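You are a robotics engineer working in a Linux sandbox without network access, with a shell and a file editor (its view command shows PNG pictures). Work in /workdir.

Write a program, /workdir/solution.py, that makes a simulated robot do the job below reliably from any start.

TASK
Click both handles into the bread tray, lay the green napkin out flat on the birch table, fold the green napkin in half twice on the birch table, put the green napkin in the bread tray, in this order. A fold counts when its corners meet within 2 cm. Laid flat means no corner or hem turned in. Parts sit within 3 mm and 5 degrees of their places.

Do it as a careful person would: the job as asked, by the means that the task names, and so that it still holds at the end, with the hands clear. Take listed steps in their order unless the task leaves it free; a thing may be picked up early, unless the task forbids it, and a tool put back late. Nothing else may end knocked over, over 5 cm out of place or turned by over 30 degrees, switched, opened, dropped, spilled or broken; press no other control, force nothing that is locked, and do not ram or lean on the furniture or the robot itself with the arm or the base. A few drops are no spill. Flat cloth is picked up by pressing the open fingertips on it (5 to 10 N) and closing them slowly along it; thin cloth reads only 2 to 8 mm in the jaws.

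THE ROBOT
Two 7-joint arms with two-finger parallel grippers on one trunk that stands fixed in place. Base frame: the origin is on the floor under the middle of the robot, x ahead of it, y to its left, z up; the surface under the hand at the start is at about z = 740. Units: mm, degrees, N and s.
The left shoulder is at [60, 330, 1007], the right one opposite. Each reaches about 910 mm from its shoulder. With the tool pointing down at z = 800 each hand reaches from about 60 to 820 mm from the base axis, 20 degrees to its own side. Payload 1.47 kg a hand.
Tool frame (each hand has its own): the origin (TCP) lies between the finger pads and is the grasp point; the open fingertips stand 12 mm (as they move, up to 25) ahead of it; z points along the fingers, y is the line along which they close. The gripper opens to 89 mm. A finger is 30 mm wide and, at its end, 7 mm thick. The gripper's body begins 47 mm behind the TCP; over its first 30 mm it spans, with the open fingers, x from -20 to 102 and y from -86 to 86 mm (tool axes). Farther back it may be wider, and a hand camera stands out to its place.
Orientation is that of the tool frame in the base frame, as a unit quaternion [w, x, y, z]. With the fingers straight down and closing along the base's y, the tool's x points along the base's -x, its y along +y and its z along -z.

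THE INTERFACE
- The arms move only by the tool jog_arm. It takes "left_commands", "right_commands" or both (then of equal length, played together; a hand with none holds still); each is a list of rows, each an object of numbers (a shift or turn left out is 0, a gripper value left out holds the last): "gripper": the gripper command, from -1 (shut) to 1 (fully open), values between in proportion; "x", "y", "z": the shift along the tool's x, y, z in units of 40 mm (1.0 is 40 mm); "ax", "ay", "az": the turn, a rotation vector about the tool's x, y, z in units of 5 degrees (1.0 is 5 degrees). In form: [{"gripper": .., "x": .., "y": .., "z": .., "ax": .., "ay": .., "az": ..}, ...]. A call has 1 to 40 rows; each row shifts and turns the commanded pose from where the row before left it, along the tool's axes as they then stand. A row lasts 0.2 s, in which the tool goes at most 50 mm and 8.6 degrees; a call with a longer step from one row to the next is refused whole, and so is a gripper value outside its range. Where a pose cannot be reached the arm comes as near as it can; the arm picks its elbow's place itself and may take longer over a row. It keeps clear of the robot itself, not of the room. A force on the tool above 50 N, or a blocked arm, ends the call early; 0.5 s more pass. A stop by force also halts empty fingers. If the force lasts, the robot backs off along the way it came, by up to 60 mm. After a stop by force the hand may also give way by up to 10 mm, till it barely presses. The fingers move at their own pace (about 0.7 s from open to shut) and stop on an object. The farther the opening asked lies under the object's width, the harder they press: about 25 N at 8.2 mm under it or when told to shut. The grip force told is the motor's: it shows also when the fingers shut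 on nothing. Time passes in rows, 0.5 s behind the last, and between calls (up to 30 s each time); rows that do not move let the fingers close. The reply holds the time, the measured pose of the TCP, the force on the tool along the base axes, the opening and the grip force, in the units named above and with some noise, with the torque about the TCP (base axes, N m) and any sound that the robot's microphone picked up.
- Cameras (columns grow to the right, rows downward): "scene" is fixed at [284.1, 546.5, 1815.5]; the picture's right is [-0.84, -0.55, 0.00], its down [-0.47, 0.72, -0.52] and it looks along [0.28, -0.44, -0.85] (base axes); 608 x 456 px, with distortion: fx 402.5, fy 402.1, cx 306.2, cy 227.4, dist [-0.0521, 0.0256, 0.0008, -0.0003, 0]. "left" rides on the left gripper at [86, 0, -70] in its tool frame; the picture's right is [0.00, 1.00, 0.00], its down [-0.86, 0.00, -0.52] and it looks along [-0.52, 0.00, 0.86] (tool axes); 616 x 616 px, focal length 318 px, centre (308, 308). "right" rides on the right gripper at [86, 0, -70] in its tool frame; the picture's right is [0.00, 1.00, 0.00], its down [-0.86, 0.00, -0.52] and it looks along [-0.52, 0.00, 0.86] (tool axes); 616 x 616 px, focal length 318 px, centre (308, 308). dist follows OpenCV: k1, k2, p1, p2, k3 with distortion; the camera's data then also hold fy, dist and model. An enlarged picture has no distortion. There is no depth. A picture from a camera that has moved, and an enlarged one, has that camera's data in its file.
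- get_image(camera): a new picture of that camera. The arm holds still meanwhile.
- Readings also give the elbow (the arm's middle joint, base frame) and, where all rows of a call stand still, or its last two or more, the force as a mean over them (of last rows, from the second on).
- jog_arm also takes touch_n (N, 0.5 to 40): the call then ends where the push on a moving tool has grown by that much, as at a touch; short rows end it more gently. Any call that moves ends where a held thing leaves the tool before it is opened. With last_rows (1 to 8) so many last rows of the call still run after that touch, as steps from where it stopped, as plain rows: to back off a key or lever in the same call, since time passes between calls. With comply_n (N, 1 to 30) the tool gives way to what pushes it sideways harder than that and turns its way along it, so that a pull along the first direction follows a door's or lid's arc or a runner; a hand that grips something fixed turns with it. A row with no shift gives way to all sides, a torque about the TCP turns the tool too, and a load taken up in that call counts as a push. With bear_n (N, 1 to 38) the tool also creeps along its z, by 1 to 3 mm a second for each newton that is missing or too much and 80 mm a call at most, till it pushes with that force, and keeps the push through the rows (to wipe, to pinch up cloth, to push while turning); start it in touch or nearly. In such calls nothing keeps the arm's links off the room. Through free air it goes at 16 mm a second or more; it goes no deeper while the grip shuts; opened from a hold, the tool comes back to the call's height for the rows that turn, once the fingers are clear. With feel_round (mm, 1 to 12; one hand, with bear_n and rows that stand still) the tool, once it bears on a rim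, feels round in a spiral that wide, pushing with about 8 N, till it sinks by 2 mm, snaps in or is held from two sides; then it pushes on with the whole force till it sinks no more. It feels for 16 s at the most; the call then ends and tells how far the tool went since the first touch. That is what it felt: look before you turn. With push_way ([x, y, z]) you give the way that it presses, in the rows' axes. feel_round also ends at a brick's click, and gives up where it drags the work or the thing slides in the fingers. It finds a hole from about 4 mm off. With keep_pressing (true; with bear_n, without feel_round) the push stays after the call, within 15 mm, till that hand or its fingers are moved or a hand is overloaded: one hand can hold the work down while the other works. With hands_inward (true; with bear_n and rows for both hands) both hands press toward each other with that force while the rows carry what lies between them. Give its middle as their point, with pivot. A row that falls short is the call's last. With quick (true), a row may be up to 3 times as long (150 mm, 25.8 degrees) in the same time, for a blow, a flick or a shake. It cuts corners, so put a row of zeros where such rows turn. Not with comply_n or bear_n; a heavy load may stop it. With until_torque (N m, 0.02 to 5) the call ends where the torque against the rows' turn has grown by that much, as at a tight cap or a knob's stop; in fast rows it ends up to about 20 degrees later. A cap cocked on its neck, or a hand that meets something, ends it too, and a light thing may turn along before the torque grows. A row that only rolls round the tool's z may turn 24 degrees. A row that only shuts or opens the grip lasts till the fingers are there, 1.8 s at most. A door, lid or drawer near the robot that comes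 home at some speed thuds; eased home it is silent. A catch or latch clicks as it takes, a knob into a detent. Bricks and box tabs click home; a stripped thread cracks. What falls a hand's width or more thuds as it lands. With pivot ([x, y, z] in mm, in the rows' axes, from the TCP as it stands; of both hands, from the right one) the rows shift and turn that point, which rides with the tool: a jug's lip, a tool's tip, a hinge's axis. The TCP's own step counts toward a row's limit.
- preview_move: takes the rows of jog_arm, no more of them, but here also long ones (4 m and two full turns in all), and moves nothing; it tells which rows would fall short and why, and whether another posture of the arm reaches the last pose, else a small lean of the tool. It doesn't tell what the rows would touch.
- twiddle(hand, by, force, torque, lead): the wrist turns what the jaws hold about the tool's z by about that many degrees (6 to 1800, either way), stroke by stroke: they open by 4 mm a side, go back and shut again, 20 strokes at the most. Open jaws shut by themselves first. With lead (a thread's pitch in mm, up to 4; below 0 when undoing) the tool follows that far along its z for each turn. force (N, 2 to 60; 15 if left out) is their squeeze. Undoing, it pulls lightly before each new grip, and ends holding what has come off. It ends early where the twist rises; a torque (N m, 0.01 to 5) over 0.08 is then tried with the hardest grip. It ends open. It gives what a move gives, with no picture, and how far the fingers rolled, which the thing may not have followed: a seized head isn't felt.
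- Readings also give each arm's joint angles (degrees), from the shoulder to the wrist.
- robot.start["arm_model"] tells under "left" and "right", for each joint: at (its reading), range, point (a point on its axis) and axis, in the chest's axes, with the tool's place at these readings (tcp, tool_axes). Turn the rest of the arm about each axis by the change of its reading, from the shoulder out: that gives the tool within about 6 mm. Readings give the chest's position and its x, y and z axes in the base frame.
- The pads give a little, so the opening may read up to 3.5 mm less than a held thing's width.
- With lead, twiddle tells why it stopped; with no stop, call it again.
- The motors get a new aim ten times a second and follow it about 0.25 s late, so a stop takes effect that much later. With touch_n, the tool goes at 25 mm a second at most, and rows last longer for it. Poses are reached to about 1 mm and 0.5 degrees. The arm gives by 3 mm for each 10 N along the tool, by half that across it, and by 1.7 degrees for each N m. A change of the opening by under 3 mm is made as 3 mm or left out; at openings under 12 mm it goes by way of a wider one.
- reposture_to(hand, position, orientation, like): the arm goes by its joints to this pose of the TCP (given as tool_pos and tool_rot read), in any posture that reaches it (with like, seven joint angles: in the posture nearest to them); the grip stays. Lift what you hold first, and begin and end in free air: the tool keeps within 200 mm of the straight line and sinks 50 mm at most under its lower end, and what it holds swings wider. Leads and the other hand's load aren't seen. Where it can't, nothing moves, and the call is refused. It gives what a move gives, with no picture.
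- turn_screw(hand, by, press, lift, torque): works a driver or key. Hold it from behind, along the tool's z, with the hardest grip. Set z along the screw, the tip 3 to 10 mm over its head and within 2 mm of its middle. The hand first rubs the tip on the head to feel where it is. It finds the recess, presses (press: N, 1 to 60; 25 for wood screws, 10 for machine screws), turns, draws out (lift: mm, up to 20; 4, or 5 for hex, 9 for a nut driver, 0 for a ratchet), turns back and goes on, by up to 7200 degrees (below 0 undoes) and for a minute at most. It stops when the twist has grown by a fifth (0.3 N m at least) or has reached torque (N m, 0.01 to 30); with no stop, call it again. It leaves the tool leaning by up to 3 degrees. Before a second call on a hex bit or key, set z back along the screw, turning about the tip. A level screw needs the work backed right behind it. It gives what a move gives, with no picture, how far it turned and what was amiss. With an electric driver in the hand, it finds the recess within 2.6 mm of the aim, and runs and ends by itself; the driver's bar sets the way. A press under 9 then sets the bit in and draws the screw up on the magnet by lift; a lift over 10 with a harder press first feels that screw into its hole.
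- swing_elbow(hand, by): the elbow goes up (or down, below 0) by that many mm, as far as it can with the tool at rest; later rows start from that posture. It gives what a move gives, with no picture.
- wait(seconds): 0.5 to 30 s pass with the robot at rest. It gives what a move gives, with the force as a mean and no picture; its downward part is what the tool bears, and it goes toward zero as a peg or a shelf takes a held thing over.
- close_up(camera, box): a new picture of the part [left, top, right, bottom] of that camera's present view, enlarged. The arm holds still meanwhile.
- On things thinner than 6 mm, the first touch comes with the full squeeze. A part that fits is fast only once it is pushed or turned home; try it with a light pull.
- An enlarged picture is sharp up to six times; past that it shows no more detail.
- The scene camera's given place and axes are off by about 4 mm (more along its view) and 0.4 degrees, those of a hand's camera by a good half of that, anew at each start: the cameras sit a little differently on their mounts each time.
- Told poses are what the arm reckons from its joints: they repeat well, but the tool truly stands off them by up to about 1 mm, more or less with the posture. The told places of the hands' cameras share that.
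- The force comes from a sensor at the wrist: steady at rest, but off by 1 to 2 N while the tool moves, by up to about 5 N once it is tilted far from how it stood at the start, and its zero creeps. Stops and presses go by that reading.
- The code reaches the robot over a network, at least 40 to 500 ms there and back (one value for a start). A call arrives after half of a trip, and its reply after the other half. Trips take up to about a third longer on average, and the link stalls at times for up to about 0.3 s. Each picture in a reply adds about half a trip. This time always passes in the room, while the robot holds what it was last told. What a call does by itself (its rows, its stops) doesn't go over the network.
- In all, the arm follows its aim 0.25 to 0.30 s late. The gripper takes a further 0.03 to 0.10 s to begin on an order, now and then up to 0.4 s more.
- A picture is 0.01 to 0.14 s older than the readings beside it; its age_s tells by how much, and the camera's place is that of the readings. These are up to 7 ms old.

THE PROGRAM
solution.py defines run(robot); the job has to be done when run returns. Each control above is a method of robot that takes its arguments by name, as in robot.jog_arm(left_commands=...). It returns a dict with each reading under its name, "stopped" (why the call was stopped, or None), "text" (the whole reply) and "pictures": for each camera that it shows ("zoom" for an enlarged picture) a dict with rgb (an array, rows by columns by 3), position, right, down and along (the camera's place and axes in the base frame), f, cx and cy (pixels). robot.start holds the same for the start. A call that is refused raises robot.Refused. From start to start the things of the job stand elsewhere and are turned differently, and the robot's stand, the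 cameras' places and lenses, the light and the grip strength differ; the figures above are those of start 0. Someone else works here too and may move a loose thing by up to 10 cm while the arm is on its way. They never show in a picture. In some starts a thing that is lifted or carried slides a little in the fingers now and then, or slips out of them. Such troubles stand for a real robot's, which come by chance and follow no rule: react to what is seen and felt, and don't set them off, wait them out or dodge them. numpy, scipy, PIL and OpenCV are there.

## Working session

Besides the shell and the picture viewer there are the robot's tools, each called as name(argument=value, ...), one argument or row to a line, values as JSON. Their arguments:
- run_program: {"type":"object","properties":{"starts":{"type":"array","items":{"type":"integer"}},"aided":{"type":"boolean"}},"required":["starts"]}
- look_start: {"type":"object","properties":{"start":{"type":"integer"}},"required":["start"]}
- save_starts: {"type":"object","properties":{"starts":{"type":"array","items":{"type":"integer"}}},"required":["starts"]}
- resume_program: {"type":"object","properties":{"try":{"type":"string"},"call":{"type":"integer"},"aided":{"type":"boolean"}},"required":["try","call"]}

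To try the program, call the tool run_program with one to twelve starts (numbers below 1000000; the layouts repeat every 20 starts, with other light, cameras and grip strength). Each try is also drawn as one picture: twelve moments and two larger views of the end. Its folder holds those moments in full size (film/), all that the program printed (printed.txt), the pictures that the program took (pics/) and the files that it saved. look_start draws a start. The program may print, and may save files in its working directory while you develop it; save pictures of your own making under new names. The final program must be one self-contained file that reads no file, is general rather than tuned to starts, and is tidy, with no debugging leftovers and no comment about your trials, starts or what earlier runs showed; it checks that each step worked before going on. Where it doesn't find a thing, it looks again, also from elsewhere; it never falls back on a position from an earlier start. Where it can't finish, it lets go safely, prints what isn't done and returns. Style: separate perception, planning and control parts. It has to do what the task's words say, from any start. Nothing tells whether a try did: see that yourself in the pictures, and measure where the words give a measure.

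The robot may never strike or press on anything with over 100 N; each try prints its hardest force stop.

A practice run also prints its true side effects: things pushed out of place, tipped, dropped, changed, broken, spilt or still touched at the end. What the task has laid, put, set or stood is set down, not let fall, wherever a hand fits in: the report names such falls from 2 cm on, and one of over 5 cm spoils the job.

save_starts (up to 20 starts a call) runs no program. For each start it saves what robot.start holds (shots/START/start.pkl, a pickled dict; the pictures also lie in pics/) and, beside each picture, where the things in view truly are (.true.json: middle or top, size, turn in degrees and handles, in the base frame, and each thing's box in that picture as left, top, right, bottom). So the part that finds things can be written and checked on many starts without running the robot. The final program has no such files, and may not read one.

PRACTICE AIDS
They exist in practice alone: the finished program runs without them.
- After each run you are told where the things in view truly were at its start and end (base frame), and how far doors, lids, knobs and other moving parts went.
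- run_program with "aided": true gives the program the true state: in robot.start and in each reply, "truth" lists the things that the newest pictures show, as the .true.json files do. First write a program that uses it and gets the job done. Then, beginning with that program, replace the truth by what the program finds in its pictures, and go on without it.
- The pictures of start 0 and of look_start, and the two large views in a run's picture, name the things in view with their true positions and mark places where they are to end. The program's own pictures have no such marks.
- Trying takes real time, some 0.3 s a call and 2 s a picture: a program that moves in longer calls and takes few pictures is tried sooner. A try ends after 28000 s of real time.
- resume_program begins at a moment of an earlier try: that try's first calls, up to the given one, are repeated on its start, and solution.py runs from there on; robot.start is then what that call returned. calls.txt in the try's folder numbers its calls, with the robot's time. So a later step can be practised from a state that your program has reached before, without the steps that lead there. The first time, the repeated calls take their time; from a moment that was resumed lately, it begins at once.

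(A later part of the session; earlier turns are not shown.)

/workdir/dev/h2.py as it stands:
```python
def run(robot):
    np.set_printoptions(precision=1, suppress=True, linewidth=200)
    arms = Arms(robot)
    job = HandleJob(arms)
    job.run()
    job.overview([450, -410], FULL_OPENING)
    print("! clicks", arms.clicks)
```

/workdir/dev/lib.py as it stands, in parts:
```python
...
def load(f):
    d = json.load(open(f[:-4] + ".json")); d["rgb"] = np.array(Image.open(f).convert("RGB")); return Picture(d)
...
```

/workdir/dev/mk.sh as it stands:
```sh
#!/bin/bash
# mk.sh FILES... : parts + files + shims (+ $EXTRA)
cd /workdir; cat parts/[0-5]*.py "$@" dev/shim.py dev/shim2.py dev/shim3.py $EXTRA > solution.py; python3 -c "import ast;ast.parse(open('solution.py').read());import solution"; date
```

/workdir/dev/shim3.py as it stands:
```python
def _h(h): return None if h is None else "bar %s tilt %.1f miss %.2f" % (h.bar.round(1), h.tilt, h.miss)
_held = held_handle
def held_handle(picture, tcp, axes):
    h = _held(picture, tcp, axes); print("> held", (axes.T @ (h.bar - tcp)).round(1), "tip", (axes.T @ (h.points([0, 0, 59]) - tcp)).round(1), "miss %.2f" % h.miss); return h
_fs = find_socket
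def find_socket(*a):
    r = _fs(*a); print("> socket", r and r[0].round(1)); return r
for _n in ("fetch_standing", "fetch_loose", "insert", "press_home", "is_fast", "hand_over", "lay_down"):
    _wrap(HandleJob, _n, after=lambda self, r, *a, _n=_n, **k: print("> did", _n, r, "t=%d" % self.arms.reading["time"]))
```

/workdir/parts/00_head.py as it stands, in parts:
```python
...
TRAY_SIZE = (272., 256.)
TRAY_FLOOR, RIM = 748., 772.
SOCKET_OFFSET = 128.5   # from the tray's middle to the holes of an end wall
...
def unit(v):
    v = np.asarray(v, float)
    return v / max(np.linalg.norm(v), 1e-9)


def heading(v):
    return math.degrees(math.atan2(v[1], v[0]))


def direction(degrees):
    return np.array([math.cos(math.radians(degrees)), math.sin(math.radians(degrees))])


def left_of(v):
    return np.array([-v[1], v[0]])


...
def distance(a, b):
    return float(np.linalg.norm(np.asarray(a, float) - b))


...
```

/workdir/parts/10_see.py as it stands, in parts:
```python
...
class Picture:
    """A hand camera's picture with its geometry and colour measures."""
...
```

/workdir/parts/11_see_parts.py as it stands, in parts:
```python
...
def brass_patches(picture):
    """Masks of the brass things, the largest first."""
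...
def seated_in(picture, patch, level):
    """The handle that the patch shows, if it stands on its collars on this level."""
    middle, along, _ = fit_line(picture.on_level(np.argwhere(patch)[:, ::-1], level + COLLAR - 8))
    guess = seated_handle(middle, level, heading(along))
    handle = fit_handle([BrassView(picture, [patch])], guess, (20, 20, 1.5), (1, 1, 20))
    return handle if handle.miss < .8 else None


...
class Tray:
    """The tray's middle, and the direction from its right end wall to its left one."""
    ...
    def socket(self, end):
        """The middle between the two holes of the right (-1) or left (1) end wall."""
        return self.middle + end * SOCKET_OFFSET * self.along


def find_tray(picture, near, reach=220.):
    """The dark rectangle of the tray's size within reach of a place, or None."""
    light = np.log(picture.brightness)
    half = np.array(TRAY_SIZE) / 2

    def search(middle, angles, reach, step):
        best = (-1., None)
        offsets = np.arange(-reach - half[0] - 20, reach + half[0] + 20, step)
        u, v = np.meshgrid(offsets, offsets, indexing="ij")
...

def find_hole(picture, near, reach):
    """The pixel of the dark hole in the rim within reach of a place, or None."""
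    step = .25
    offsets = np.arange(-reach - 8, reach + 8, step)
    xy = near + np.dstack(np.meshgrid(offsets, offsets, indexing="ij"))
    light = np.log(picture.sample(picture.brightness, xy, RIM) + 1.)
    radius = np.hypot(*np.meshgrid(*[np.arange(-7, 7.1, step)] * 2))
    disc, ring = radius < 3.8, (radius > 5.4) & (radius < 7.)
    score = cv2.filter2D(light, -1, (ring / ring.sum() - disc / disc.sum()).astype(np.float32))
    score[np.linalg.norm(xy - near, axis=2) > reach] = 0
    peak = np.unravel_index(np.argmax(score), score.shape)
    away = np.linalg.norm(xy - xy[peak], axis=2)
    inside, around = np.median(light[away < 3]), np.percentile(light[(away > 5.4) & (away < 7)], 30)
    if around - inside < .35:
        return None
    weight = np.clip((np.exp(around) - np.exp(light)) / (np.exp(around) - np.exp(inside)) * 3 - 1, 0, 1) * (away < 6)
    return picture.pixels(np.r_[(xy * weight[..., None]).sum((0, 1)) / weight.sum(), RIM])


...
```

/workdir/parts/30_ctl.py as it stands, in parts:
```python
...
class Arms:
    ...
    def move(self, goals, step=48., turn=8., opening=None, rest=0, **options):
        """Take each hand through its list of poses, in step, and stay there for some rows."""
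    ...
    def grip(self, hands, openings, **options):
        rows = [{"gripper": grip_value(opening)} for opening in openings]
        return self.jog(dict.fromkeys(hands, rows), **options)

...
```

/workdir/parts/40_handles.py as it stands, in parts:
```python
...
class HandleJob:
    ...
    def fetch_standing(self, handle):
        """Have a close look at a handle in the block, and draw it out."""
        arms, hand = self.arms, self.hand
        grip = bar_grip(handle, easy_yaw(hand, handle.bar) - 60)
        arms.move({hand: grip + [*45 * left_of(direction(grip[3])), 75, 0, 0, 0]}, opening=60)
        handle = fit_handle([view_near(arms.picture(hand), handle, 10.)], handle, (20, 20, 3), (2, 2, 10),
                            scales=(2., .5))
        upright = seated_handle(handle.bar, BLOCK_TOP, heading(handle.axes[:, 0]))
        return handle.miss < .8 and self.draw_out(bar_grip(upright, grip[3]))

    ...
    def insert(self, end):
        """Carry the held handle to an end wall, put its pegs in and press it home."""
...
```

View /workdir/tmp/m.png

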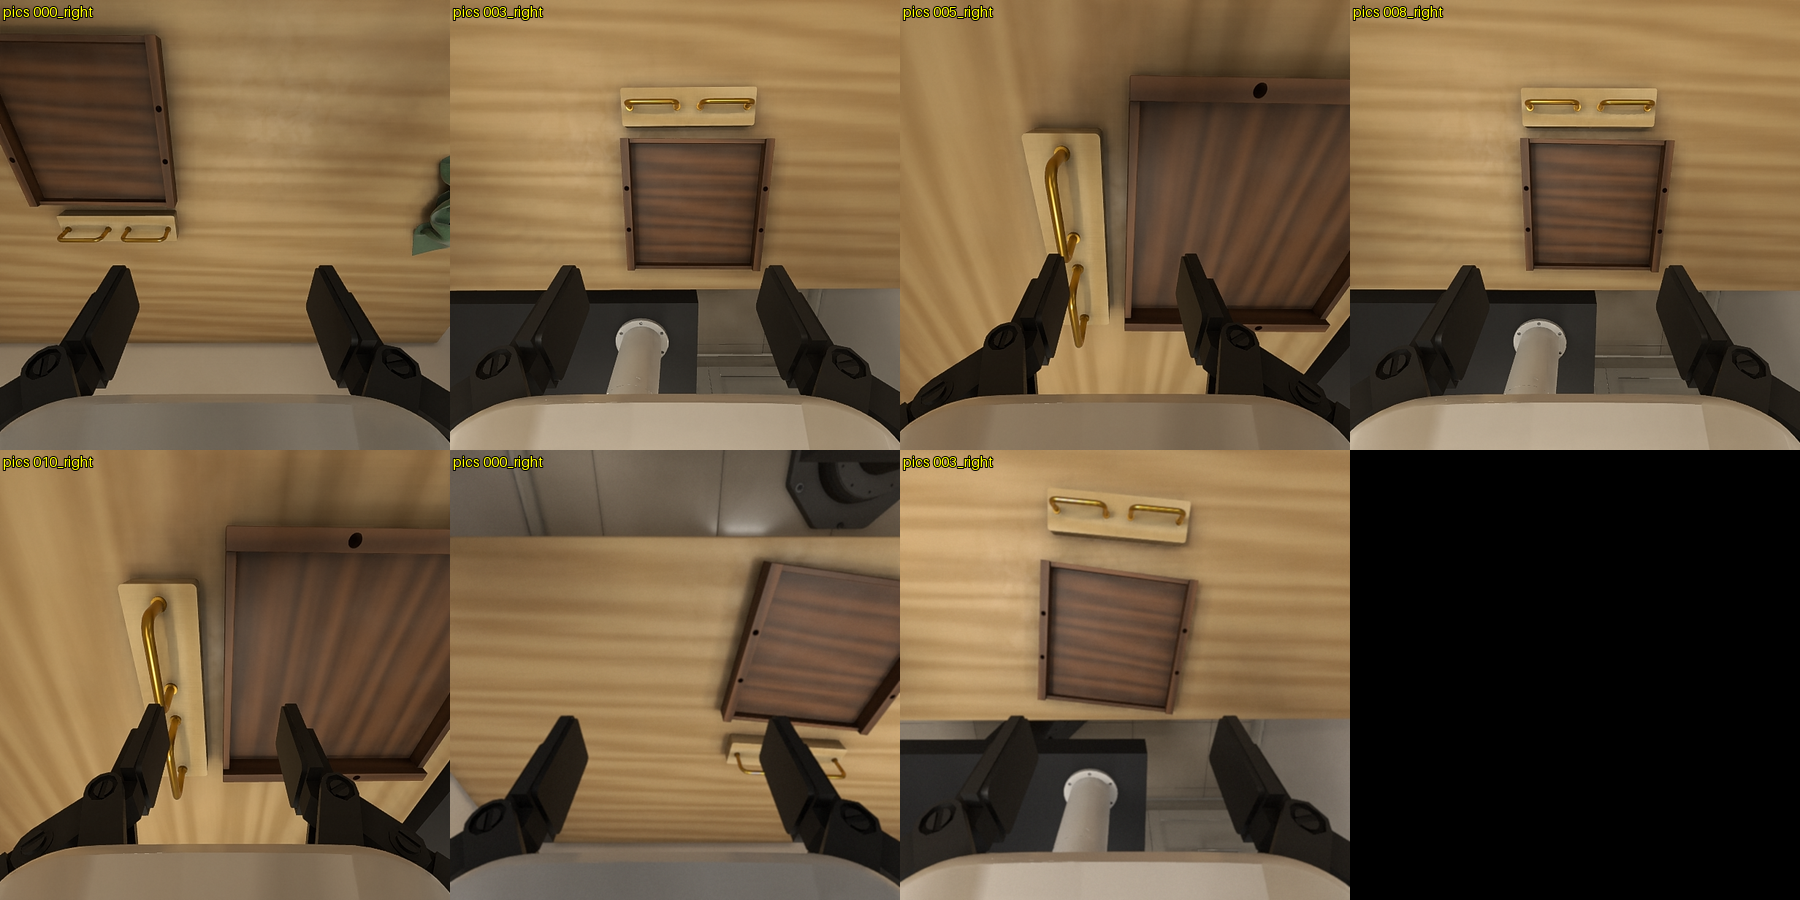

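```bash
cd /workdir && python3 - <<'E'
p='parts/40_handles.py'; s=open(p).read()
s=s.replace("""        arms.move({hand: grip + [*45 * left_of(direction(grip[3])), 75, 0, 0, 0]}, opening=60)
""","""        aside = 45 * left_of(direction(grip[3])) - 15 * direction(grip[3])
        arms.move({hand: grip + [*aside, 75, 0, 0, 0]}, opening=30)
""")
open(p,'w').write(s)
E
sed -n 1,200p runs/031_start9/log.txt | grep -n "flat\|fold" ; awk '/! flat/{f=1} f' runs/031_start9/log.txt | cut -c1-330 | head -60
```

```text
171:! flat t=318
172:> fold 1.0
197:! fold 1 True t=361
198:> fold 3.0
! flat t=318
> fold 1.0
    #145 t=325.5 jog_arm  | l [620.3, -113.9, 808.5, 176.9, 1.9, -0.2] F[-0.3, 0.1, 0.2] M[-0.01, -0.04, 0.01] g37.5/0 | r [303.3, -96.8, 807.2, 356.9, 0.1, 0.5] F[0.4, 0.0, 0.2] M[0.02, 0.05, -0.01] g38.3/0
> corner [ 632.4 -123.1] -> [ 633.9 -120.2] true [[284, 240, 741], [634, 221, 753], [633, -120, 750], [284, -100, 745]]
> corner [ 289.9 -104.5] -> [ 285.4 -103.3] true [[284, 240, 741], [634, 221, 753], [633, -120, 750], [284, -100, 745]]
    #148 t=327.9 jog_arm  | l [621.9, -109.8, 768.3, 176.9, 0.0, 0.9] F[-0.1, 0.2, 0.0] M[-0.02, 0.0, 0.0] g37.5/0 | r [298.6, -93.4, 768.4, 356.9, 0.0, 1.1] F[0.4, 0.3, 0.3] M[-0.02, 0.06, -0.02] g38.1/0
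    #149 t=331.3 jog_arm {'bear_n': 10} | l [624.1, -95.2, 765.7, 177.0, 0.4, 0.4] F[0.1, -2.4, 9.3] M[0.02, -0.02, -0.01] g1.9/23 | r [302.0, -75.4, 766.2, 356.9, 0.3, 1.4] F[0.7, -1.8, 9.1] M[-0.05, 0.07, -0.02] g7.6/8
    #150 t=333.2 jog_arm  | l [622.6, -92.1, 765.9, 177.0, -0.2, 0.9] F[-0.1, -0.5, 2.2] M[0.07, -0.01, 0.0] g1.9/23 | r [299.9, -76.0, 770.1, 356.9, 0.0, 1.3] F[0.5, 0.4, 1.4] M[0.02, 0.04, -0.01] g1.6/28
> pinched True {'l': ([622.0, -92.0], -93, 1.9), 'r': ([300.0, -76.0], -93, 1.6)}
    #151 t=335.0 jog_arm  | l [622.4, -32.7, 833.5, 177.1, 0.1, -0.1] F[0.0, 0.1, -0.5] M[0.01, 0.02, -0.01] g1.9/24 | r [300.3, -18.4, 833.3, 357.3, 0.1, -0.1] F[0.5, 0.0, 0.2] M[0.02, 0.05, -0.02] g1.6/28
> left behind False [[287, 240, 742], [634, 219, 754], [632, -34, 817], [294, -19, 811]]
> left behind False [[287, 240, 742], [634, 219, 754], [632, -34, 817], [294, -19, 810]]
    #154 t=339.1 jog_arm  | l [623.1, 160.1, 816.1, 178.1, -0.2, 0.1] F[0.2, -0.3, 0.0] M[0.06, 0.04, -0.02] g1.9/22 | r [300.1, 170.7, 815.2, 358.2, -0.2, 0.3] F[0.7, 0.1, 0.3] M[0.0, 0.08, -0.03] g1.6/28
> corner [636.6 229.3] -> [636.  228.3] true [[287, 240, 742], [634, 219, 754], [632, 159, 799], [294, 170, 793]]
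> corner [289.9 239.3] -> [286.4 237.9] true [[287, 240, 742], [634, 219, 754], [632, 159, 800], [294, 170, 793]]
    #157 t=342.0 jog_arm  | l [622.3, 199.9, 772.4, 178.5, 0.2, -0.2] F[0.2, -0.7, 0.1] M[0.1, 0.03, -0.01] g1.9/23 | r [301.4, 208.6, 772.2, 358.6, 0.2, -0.1] F[0.6, 0.3, 0.6] M[-0.03, 0.05, -0.03] g1.6/28
    #158 t=343.6 jog_arm  | l [622.7, 213.7, 772.0, 178.4, 0.2, -0.2] F[-0.1, -0.2, -0.3] M[0.04, -0.01, -0.01] g29.7/0 | r [301.6, 222.3, 771.9, 358.5, 0.2, -0.1] F[0.3, 0.2, 0.2] M[-0.02, 0.04, 0.0] g29.7/0
    #159 t=344.8 jog_arm  | l [622.7, 214.5, 807.1, 178.4, -0.1, 0.0] F[0.1, 0.3, -0.6] M[-0.04, 0.03, -0.01] g29.7/0 | r [301.5, 223.3, 807.4, 358.5, 0.1, -0.1] F[0.5, 0.0, -0.2] M[0.02, 0.06, -0.01] g29.7/0
    #160 t=346.9 jog_arm  | l [622.1, 183.6, 771.5, 178.5, 0.4, 0.8] F[0.2, 0.2, -0.4] M[0.02, 0.02, 0.0] g3.2/0 | r [300.8, 192.3, 770.1, 358.4, -0.2, 0.7] F[0.4, 0.1, 0.2] M[-0.01, 0.07, -0.01] g3.2/0
    #161 t=349.1 jog_arm {'bear_n': 5} | l [622.8, 183.1, 766.5, 178.4, 0.5, 0.8] F[-0.9, 0.1, 3.7] M[0.01, -0.02, -0.01] g3.2/0 | r [301.1, 193.4, 766.6, 358.4, -0.1, 0.9] F[0.3, -0.6, 3.6] M[-0.04, 0.1, -0.02] g3.2/0
    #162 t=350.3 jog_arm  | l [623.1, 184.8, 767.1, 178.4, 0.2, 0.9] F[0.0, -1.2, 4.4] M[-0.03, 0.02, -0.01] g8.4/0 | r [301.6, 195.7, 767.0, 358.4, -0.1, 1.0] F[0.1, -1.3, 5.8] M[-0.08, 0.1, 0.0] g8.9/0
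    #163 t=354.2 jog_arm {'bear_n': 6} | l [623.8, 204.6, 764.4, 178.3, 0.1, 0.6] F[-0.2, -1.6, 6.1] M[-0.12, 0.03, -0.02] g50.8/1 | r [302.7, 216.5, 764.7, 358.3, -0.1, 0.5] F[0.1, -1.5, 6.8] M[-0.26, 0.08, 0.0] g50.8/2
    #164 t=355.6 jog_arm  | l [622.4, 206.7, 850.5, 178.5, -0.1, 0.9] F[0.0, -0.2, 0.1] M[0.03, 0.01, -0.01] g50.5/0 | r [301.5, 215.5, 851.0, 358.4, -0.1, 0.6] F[0.4, 0.3, 0.6] M[-0.02, 0.06, -0.02] g50.5/0
    #165 t=361.5 jog_arm  | l [401.9, 174.1, 1129.4, 155.5, 13.9, -6.5] F[-0.3, 0.0, 0.0] M[0.02, -0.03, 0.0] g88.8/0 | r [378.9, -330.3, 1018.3, 190.0, -0.2, 0.2] F[0.4, 0.2, 0.1] M[-0.01, 0.06, -0.02] g50.5/0
c16 left area 0.50 true [[287, 242, 741], [639, 228, 748], [633, 237, 747], [291, 231, 752]] 0.5
q  t=361 [[285, 66], [639, 54], [637, 229], [287, 242]] sides [354. 176. 351. 176.] gaps [4. 9. 1. 3.] waves [3. 3. 4. 3.] cr [26. 21. 25. 29.]
! fold 1 True t=361
> fold 3.0
    #168 t=367.5 jog_arm  | l [294.2, 229.1, 808.3, 269.4, 1.1, 0.2] F[0.3, 0.1, 0.1] M[-0.01, 0.06, 0.0] g37.5/0 | r [294.5, 79.2, 807.4, 89.4, 1.1, -0.1] F[0.4, 0.2, 0.2] M[-0.03, 0.06, -0.01] g38.3/0
> corner [286.5 242. ] -> [287. 243.] true [[287, 242, 741], [639, 228, 748], [633, 237, 747], [291, 231, 752]]
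> corner [284.7  66.4] -> [284.3  72.4] true [[287, 242, 741], [639, 228, 748], [633, 237, 747], [291, 231, 752]]
    #171 t=370.2 jog_arm  | l [296.9, 230.5, 767.9, 269.8, 2.8, -0.0] F[-0.3, -0.2, -0.1] M[0.05, -0.03, 0.0] g37.5/0 | r [293.7, 85.7, 768.3, 89.3, 3.0, 0.1] F[0.5, 0.2, 0.2] M[-0.02, 0.07, -0.01] g38.3/0
    #172 t=373.6 jog_arm {'bear_n': 10} | l [315.2, 229.0, 765.8, 269.7, 3.0, -0.1] F[-1.4, -0.1, 6.2] M[0.0, -0.03, 0.0] g2.4/28 | r [311.1, 87.5, 766.0, 89.6, 3.6, 0.4] F[-1.7, 1.0, 8.1] M[0.01, 0.03, -0.02] g5.9/3
    #173 t=375.5 jog_arm  | l [314.5, 229.7, 770.6, 269.7, 2.8, -0.0] F[-0.0, -1.3, -0.3] M[-0.04, -0.02, 0.0] g2.4/28 | r [310.9, 85.5, 769.8, 89.5, 3.2, -0.3] F[0.3, 2.0, 1.2] M[0.01, 0.04, 0.0] g3.2/28
> pinched True {'l': ([315.0, 230.0], 179, 2.4), 'r': ([312.0, 85.0], 179, 3.2)}
    #174 t=377.2 jog_arm  | l [373.6, 227.7, 836.4, 269.7, -0.0, -0.2] F[0.0, -1.7, -0.2] M[-0.01, -0.01, -0.01] g2.4/28 | r [371.0, 82.9, 836.5, 89.7, -0.2, 0.3] F[0.6, 1.9, 0.2] M[0.0, 0.08, -0.02] g3.2/28
> left behind False [[373, 236, 811], [637, 226, 748], [632, 234, 747], [374, 221, 837]]
> left behind False [[373, 236, 811], [637, 226, 748], [632, 234, 747], [374, 221, 837]]
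    #177 t=381.3 jog_arm  | l [567.5, 217.8, 815.4, 270.2, 0.2, 0.3] F[-0.2, -0.5, 0.0] M[0.03, -0.04, -0.01] g2.4/28 | r [568.7, 74.2, 817.2, 90.2, 0.3, -0.3] F[0.2, 0.9, 0.1] M[-0.06, 0.04, -0.02] g3.2/28
> corner [637.2 229.5] -> [636.2 232. ] true [[567, 226, 791], [637, 226, 748], [631, 235, 747], [568, 211, 816]]
> corner [638.6  53.6] -> [638.5  66.1] true [[567, 226, 791], [637, 226, 748], [631, 235, 747], [568, 211, 816]]
    #180 t=384.3 jog_arm  | l [608.0, 219.1, 771.7, 271.1, 0.1, 0.2] F[0.2, -0.5, 0.7] M[-0.01, 0.06, -0.01] g2.4/28 | r [611.1, 76.9, 774.8, 91.1, 0.1, 0.6] F[-0.4, 0.5, 4.1] M[-0.02, 0.07, -0.02] g3.2/28
    #181 t=385.9 jog_arm  | l [621.8, 219.4, 771.9, 271.1, -0.1, -0.1] F[0.0, -0.2, 0.2] M[0.03, 0.0, -0.01] g30.5/0 | r [623.5, 76.6, 770.9, 91.1, -0.2, 0.1] F[0.2, 0.1, 0.2] M[-0.01, 0.02, -0.01] g30.5/0
    #182 t=387.0 jog_arm  | l [623.3, 219.7, 807.7, 270.6, 0.0, -0.2] F[0.1, -0.4, -0.1] M[0.08, 0.03, -0.02] g30.5/0 | r [625.7, 76.8, 807.1, 90.6, 0.3, 0.2] F[0.3, 0.3, -0.1] M[-0.02, 0.04, -0.02] g30.5/0
    #183 t=389.2 jog_arm  | l [591.0, 218.5, 770.9, 270.6, 0.5, 0.2] F[0.0, -0.4, 0.1] M[0.07, 0.01, 0.01] g2.7/0 | r [595.1, 76.4, 771.7, 90.6, 0.3, 0.2] F[0.5, 0.2, 0.4] M[-0.02, 0.06, 0.01] g2.7/0
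    #184 t=391.3 jog_arm {'bear_n': 5} | l [591.9, 218.2, 767.6, 270.6, 0.6, 0.0] F[-0.5, -0.1, 3.9] M[0.02, 0.11, 0.0] g2.7/0 | r [595.2, 77.0, 767.2, 90.6, 0.4, 0.2] F[-0.2, -0.2, 3.4] M[0.0, 0.08, -0.02] g2.7/0
    #185 t=392.5 jog_arm  | l [594.4, 218.4, 768.0, 271.1, 0.6, 0.0] F[-1.1, -0.2, 5.3] M[0.07, 0.07, -0.01] g9.2/0 | r [598.2, 77.7, 767.5, 90.6, 0.5, 0.2] F[-1.0, -0.5, 5.6] M[-0.01, 0.13, -0.02] g9.2/0
    #186 t=396.5 jog_arm {'bear_n': 6} | l [614.9, 218.7, 765.8, 271.0, 0.6, 0.2] F[-1.4, -0.3, 6.7] M[0.08, 0.24, -0.02] g50.8/2 | r [618.2, 78.6, 765.4, 91.0, 0.6, 0.3] F[-1.5, 0.0, 6.9] M[-0.04, 0.21, 0.0] g50.5/1
    #187 t=397.6 jog_arm  | l [613.8, 219.8, 851.8, 271.0, 0.8, 0.3] F[-0.3, 0.1, -1.1] M[0.02, -0.01, 0.0] g50.0/0 | r [618.0, 77.6, 849.5, 90.9, 0.3, 0.2] F[0.3, -0.2, -0.7] M[0.03, 0.06, -0.02] g50.0/0
    #188 t=401.4 jog_arm  | l [489.3, 171.4, 1031.2, 159.6, 14.0, -5.2] F[-0.3, -0.4, -0.1] M[0.07, -0.04, 0.01] g88.8/0 | r [379.8, -329.3, 1021.1, 190.2, 0.3, 0.0] F[0.6, 0.5, 0.1] M[-0.04, 0.09, -0.01] g50.0/0
c17 left area 0.26 true [[642, 232, 752], [628, 236, 745], [623, 242, 744], [642, 223, 741]] 0.26
q  t=401 [[490, 34], [666, 65], [640, 243], [463, 213]] sides [179. 181. 179. 180.] gaps [ 1.  1. 11.  1.] waves [3. 1. 2. 0.] cr [28. 24. 46. 26.]
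! fold 2 True t=401
> carry
    #191 t=406.6 jog_arm  | l [473.5, 199.7, 808.5, 278.5, 0.9, -0.0] F[-0.3, -0.7, 0.1] M[0.11, -0.04, 0.0] g38.1/0 | r [497.2, 47.5, 807.7, 98.4, 0.9, -0.2] F[0.5, 0.3, 0.2] M[-0.05, 0.07, -0.02] g38.1/0
> corner [463.  212.6] -> [465.3 214. ] true [[642, 232, 752], [628, 236, 745], [623, 242, 744], [642, 223, 741]]
> corner [490.1  34.5] -> [492.1  37.9] true [[642, 232, 752], [628, 236, 745], [623, 242, 744], [642, 223, 741]]
    #194 t=409.1 jog_arm  | l [476.6, 202.7, 767.8, 278.4, 1.7, 0.2] F[-0.4, -0.1, -0.2] M[0.03, -0.05, 0.0] g38.1/0 | r [500.0, 51.9, 767.8, 98.6, 1.8, 0.5] F[0.2, 0.3, 0.4] M[-0.04, 0.03, -0.01] g38.1/0
    #195 t=412.5 jog_arm {'bear_n': 10} | l [495.7, 204.1, 768.2, 278.4, 2.5, 0.1] F[-2.4, -2.7, 10.6] M[0.05, -0.04, 0.0] g5.9/21 | r [517.4, 58.3, 767.8, 98.8, 2.1, 1.1] F[-1.8, 1.0, 10.4] M[0.0, -0.03, 0.0] g5.1/19
    #196 t=413.9 jog_arm  | l [494.2, 205.6, 772.2, 278.4, 2.2, 0.2] F[0.1, -2.3, 1.8] M[-0.01, -0.04, 0.0] g4.9/17 | r [517.2, 56.5, 771.3, 98.9, 2.0, 0.8] F[0.5, 2.1, 3.4] M[0.05, 0.01, -0.03] g2.7/28
```

```bash
cd /workdir && cat >> parts/11_see_parts.py <<'E'
E
python3 - <<'E'
p='/workdir/parts/11_see_parts.py'; s=open(p).read()
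s=s.replace('''        return self.middle + end * SOCKET_OFFSET * self.along

''','''        return self.middle + end * SOCKET_OFFSET * self.along

    def local(self, xy):
        """A place as seen from the middle: toward the left end wall, and toward the near wall."""
        return (np.asarray(xy)[..., :2] - self.middle) @ np.c_[self.along, left_of(self.along)]

    def depth(self, xy):
        """How far a place lies inside the tray's outline (below 0: outside)."""
        return (np.array(TRAY_SIZE) / 2 - np.abs(self.local(xy))).min(-1)

''')
s=s.replace('''def find_hole(''','''def tray_by_handles(picture):
    """The tray as its two fitted handles show it, or None."""
    handles = filter(None, (seated_in(picture, patch, RIM) for patch in brass_patches(picture)))
    bars = sorted((handle.bar[:2] for handle in handles), key=lambda bar: bar[1])
    if len(bars) != 2 or abs(distance(*bars) - 2 * SOCKET_OFFSET) > 10:
        return None
    return Tray(np.mean(bars, 0), unit(bars[1] - bars[0]))


def find_hole(''')
open(p,'w').write(s)
E
bash dev/mk.sh dev/h2.py; cat > dev/t8.py <<'E'
import sys,glob,json,numpy as np,re
from PIL import Image
sys.path.insert(0,'.'); import solution as S
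for d in sorted(glob.glob('runs/039_start*')):
    f=sorted(glob.glob(d+'/pics/*right.json'))[-1]
    data=json.load(open(f)); data['rgb']=np.array(Image.open(f[:-4]+'png').convert('RGB'))
    P=S.Picture(data); t=S.tray_by_handles(P); u=S.find_tray(P,[450,-410])
    print(d[9:], t and (t.middle.round(1), round(S.heading(t.along),1)), u and (u.middle.round(1), round(S.heading(u.along),1)), [round(h.miss,2) if h else None for h in (S.seated_in(P,p,S.RIM) for p in S.brass_patches(P))])
E
python3 dev/t8.py
```

```text
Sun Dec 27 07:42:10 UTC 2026
start0 (array([ 411.4, -394.5]), 88.3) (array([ 412.1, -406.7]), 88.0) [0.26, 0.5]
start10 None (array([ 423. , -368.8]), 94.5) [0.33, None, None]
start11 None (array([ 416.4, -472.8]), 96.5) [None, None, None]
start14 (array([ 387.4, -450.2]), 87.1) (array([ 387.4, -453.8]), 87.5) [0.25, 0.33]
start17 (array([ 362.7, -441.9]), 81.2) (array([ 367. , -439.7]), 82.5) [0.24, 0.27]
start18 (array([ 365.2, -320.4]), 82.7) (array([ 366.1, -331.6]), 82.5) [0.26, 0.21]
start19 None (array([ 417.4, -390.3]), 83.0) [None, None, None, None]
start2 (array([ 408.5, -390.8]), 85.2) (array([ 410.9, -389.8]), 85.0) [0.23, 0.34]
start4 None (array([ 380., -446.]), 89.5) [None, 0.36]
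start5 (array([ 372.1, -446.5]), 92.8) (array([ 373.3, -445.5]), 93.0) [0.21, 0.3]
start6 None (array([ 369.9, -437.8]), 93.0) [None, 0.42]
start8 (array([ 389.8, -425.5]), 89.0) (array([ 391., -427.]), 89.0) [0.21, 0.36]
```

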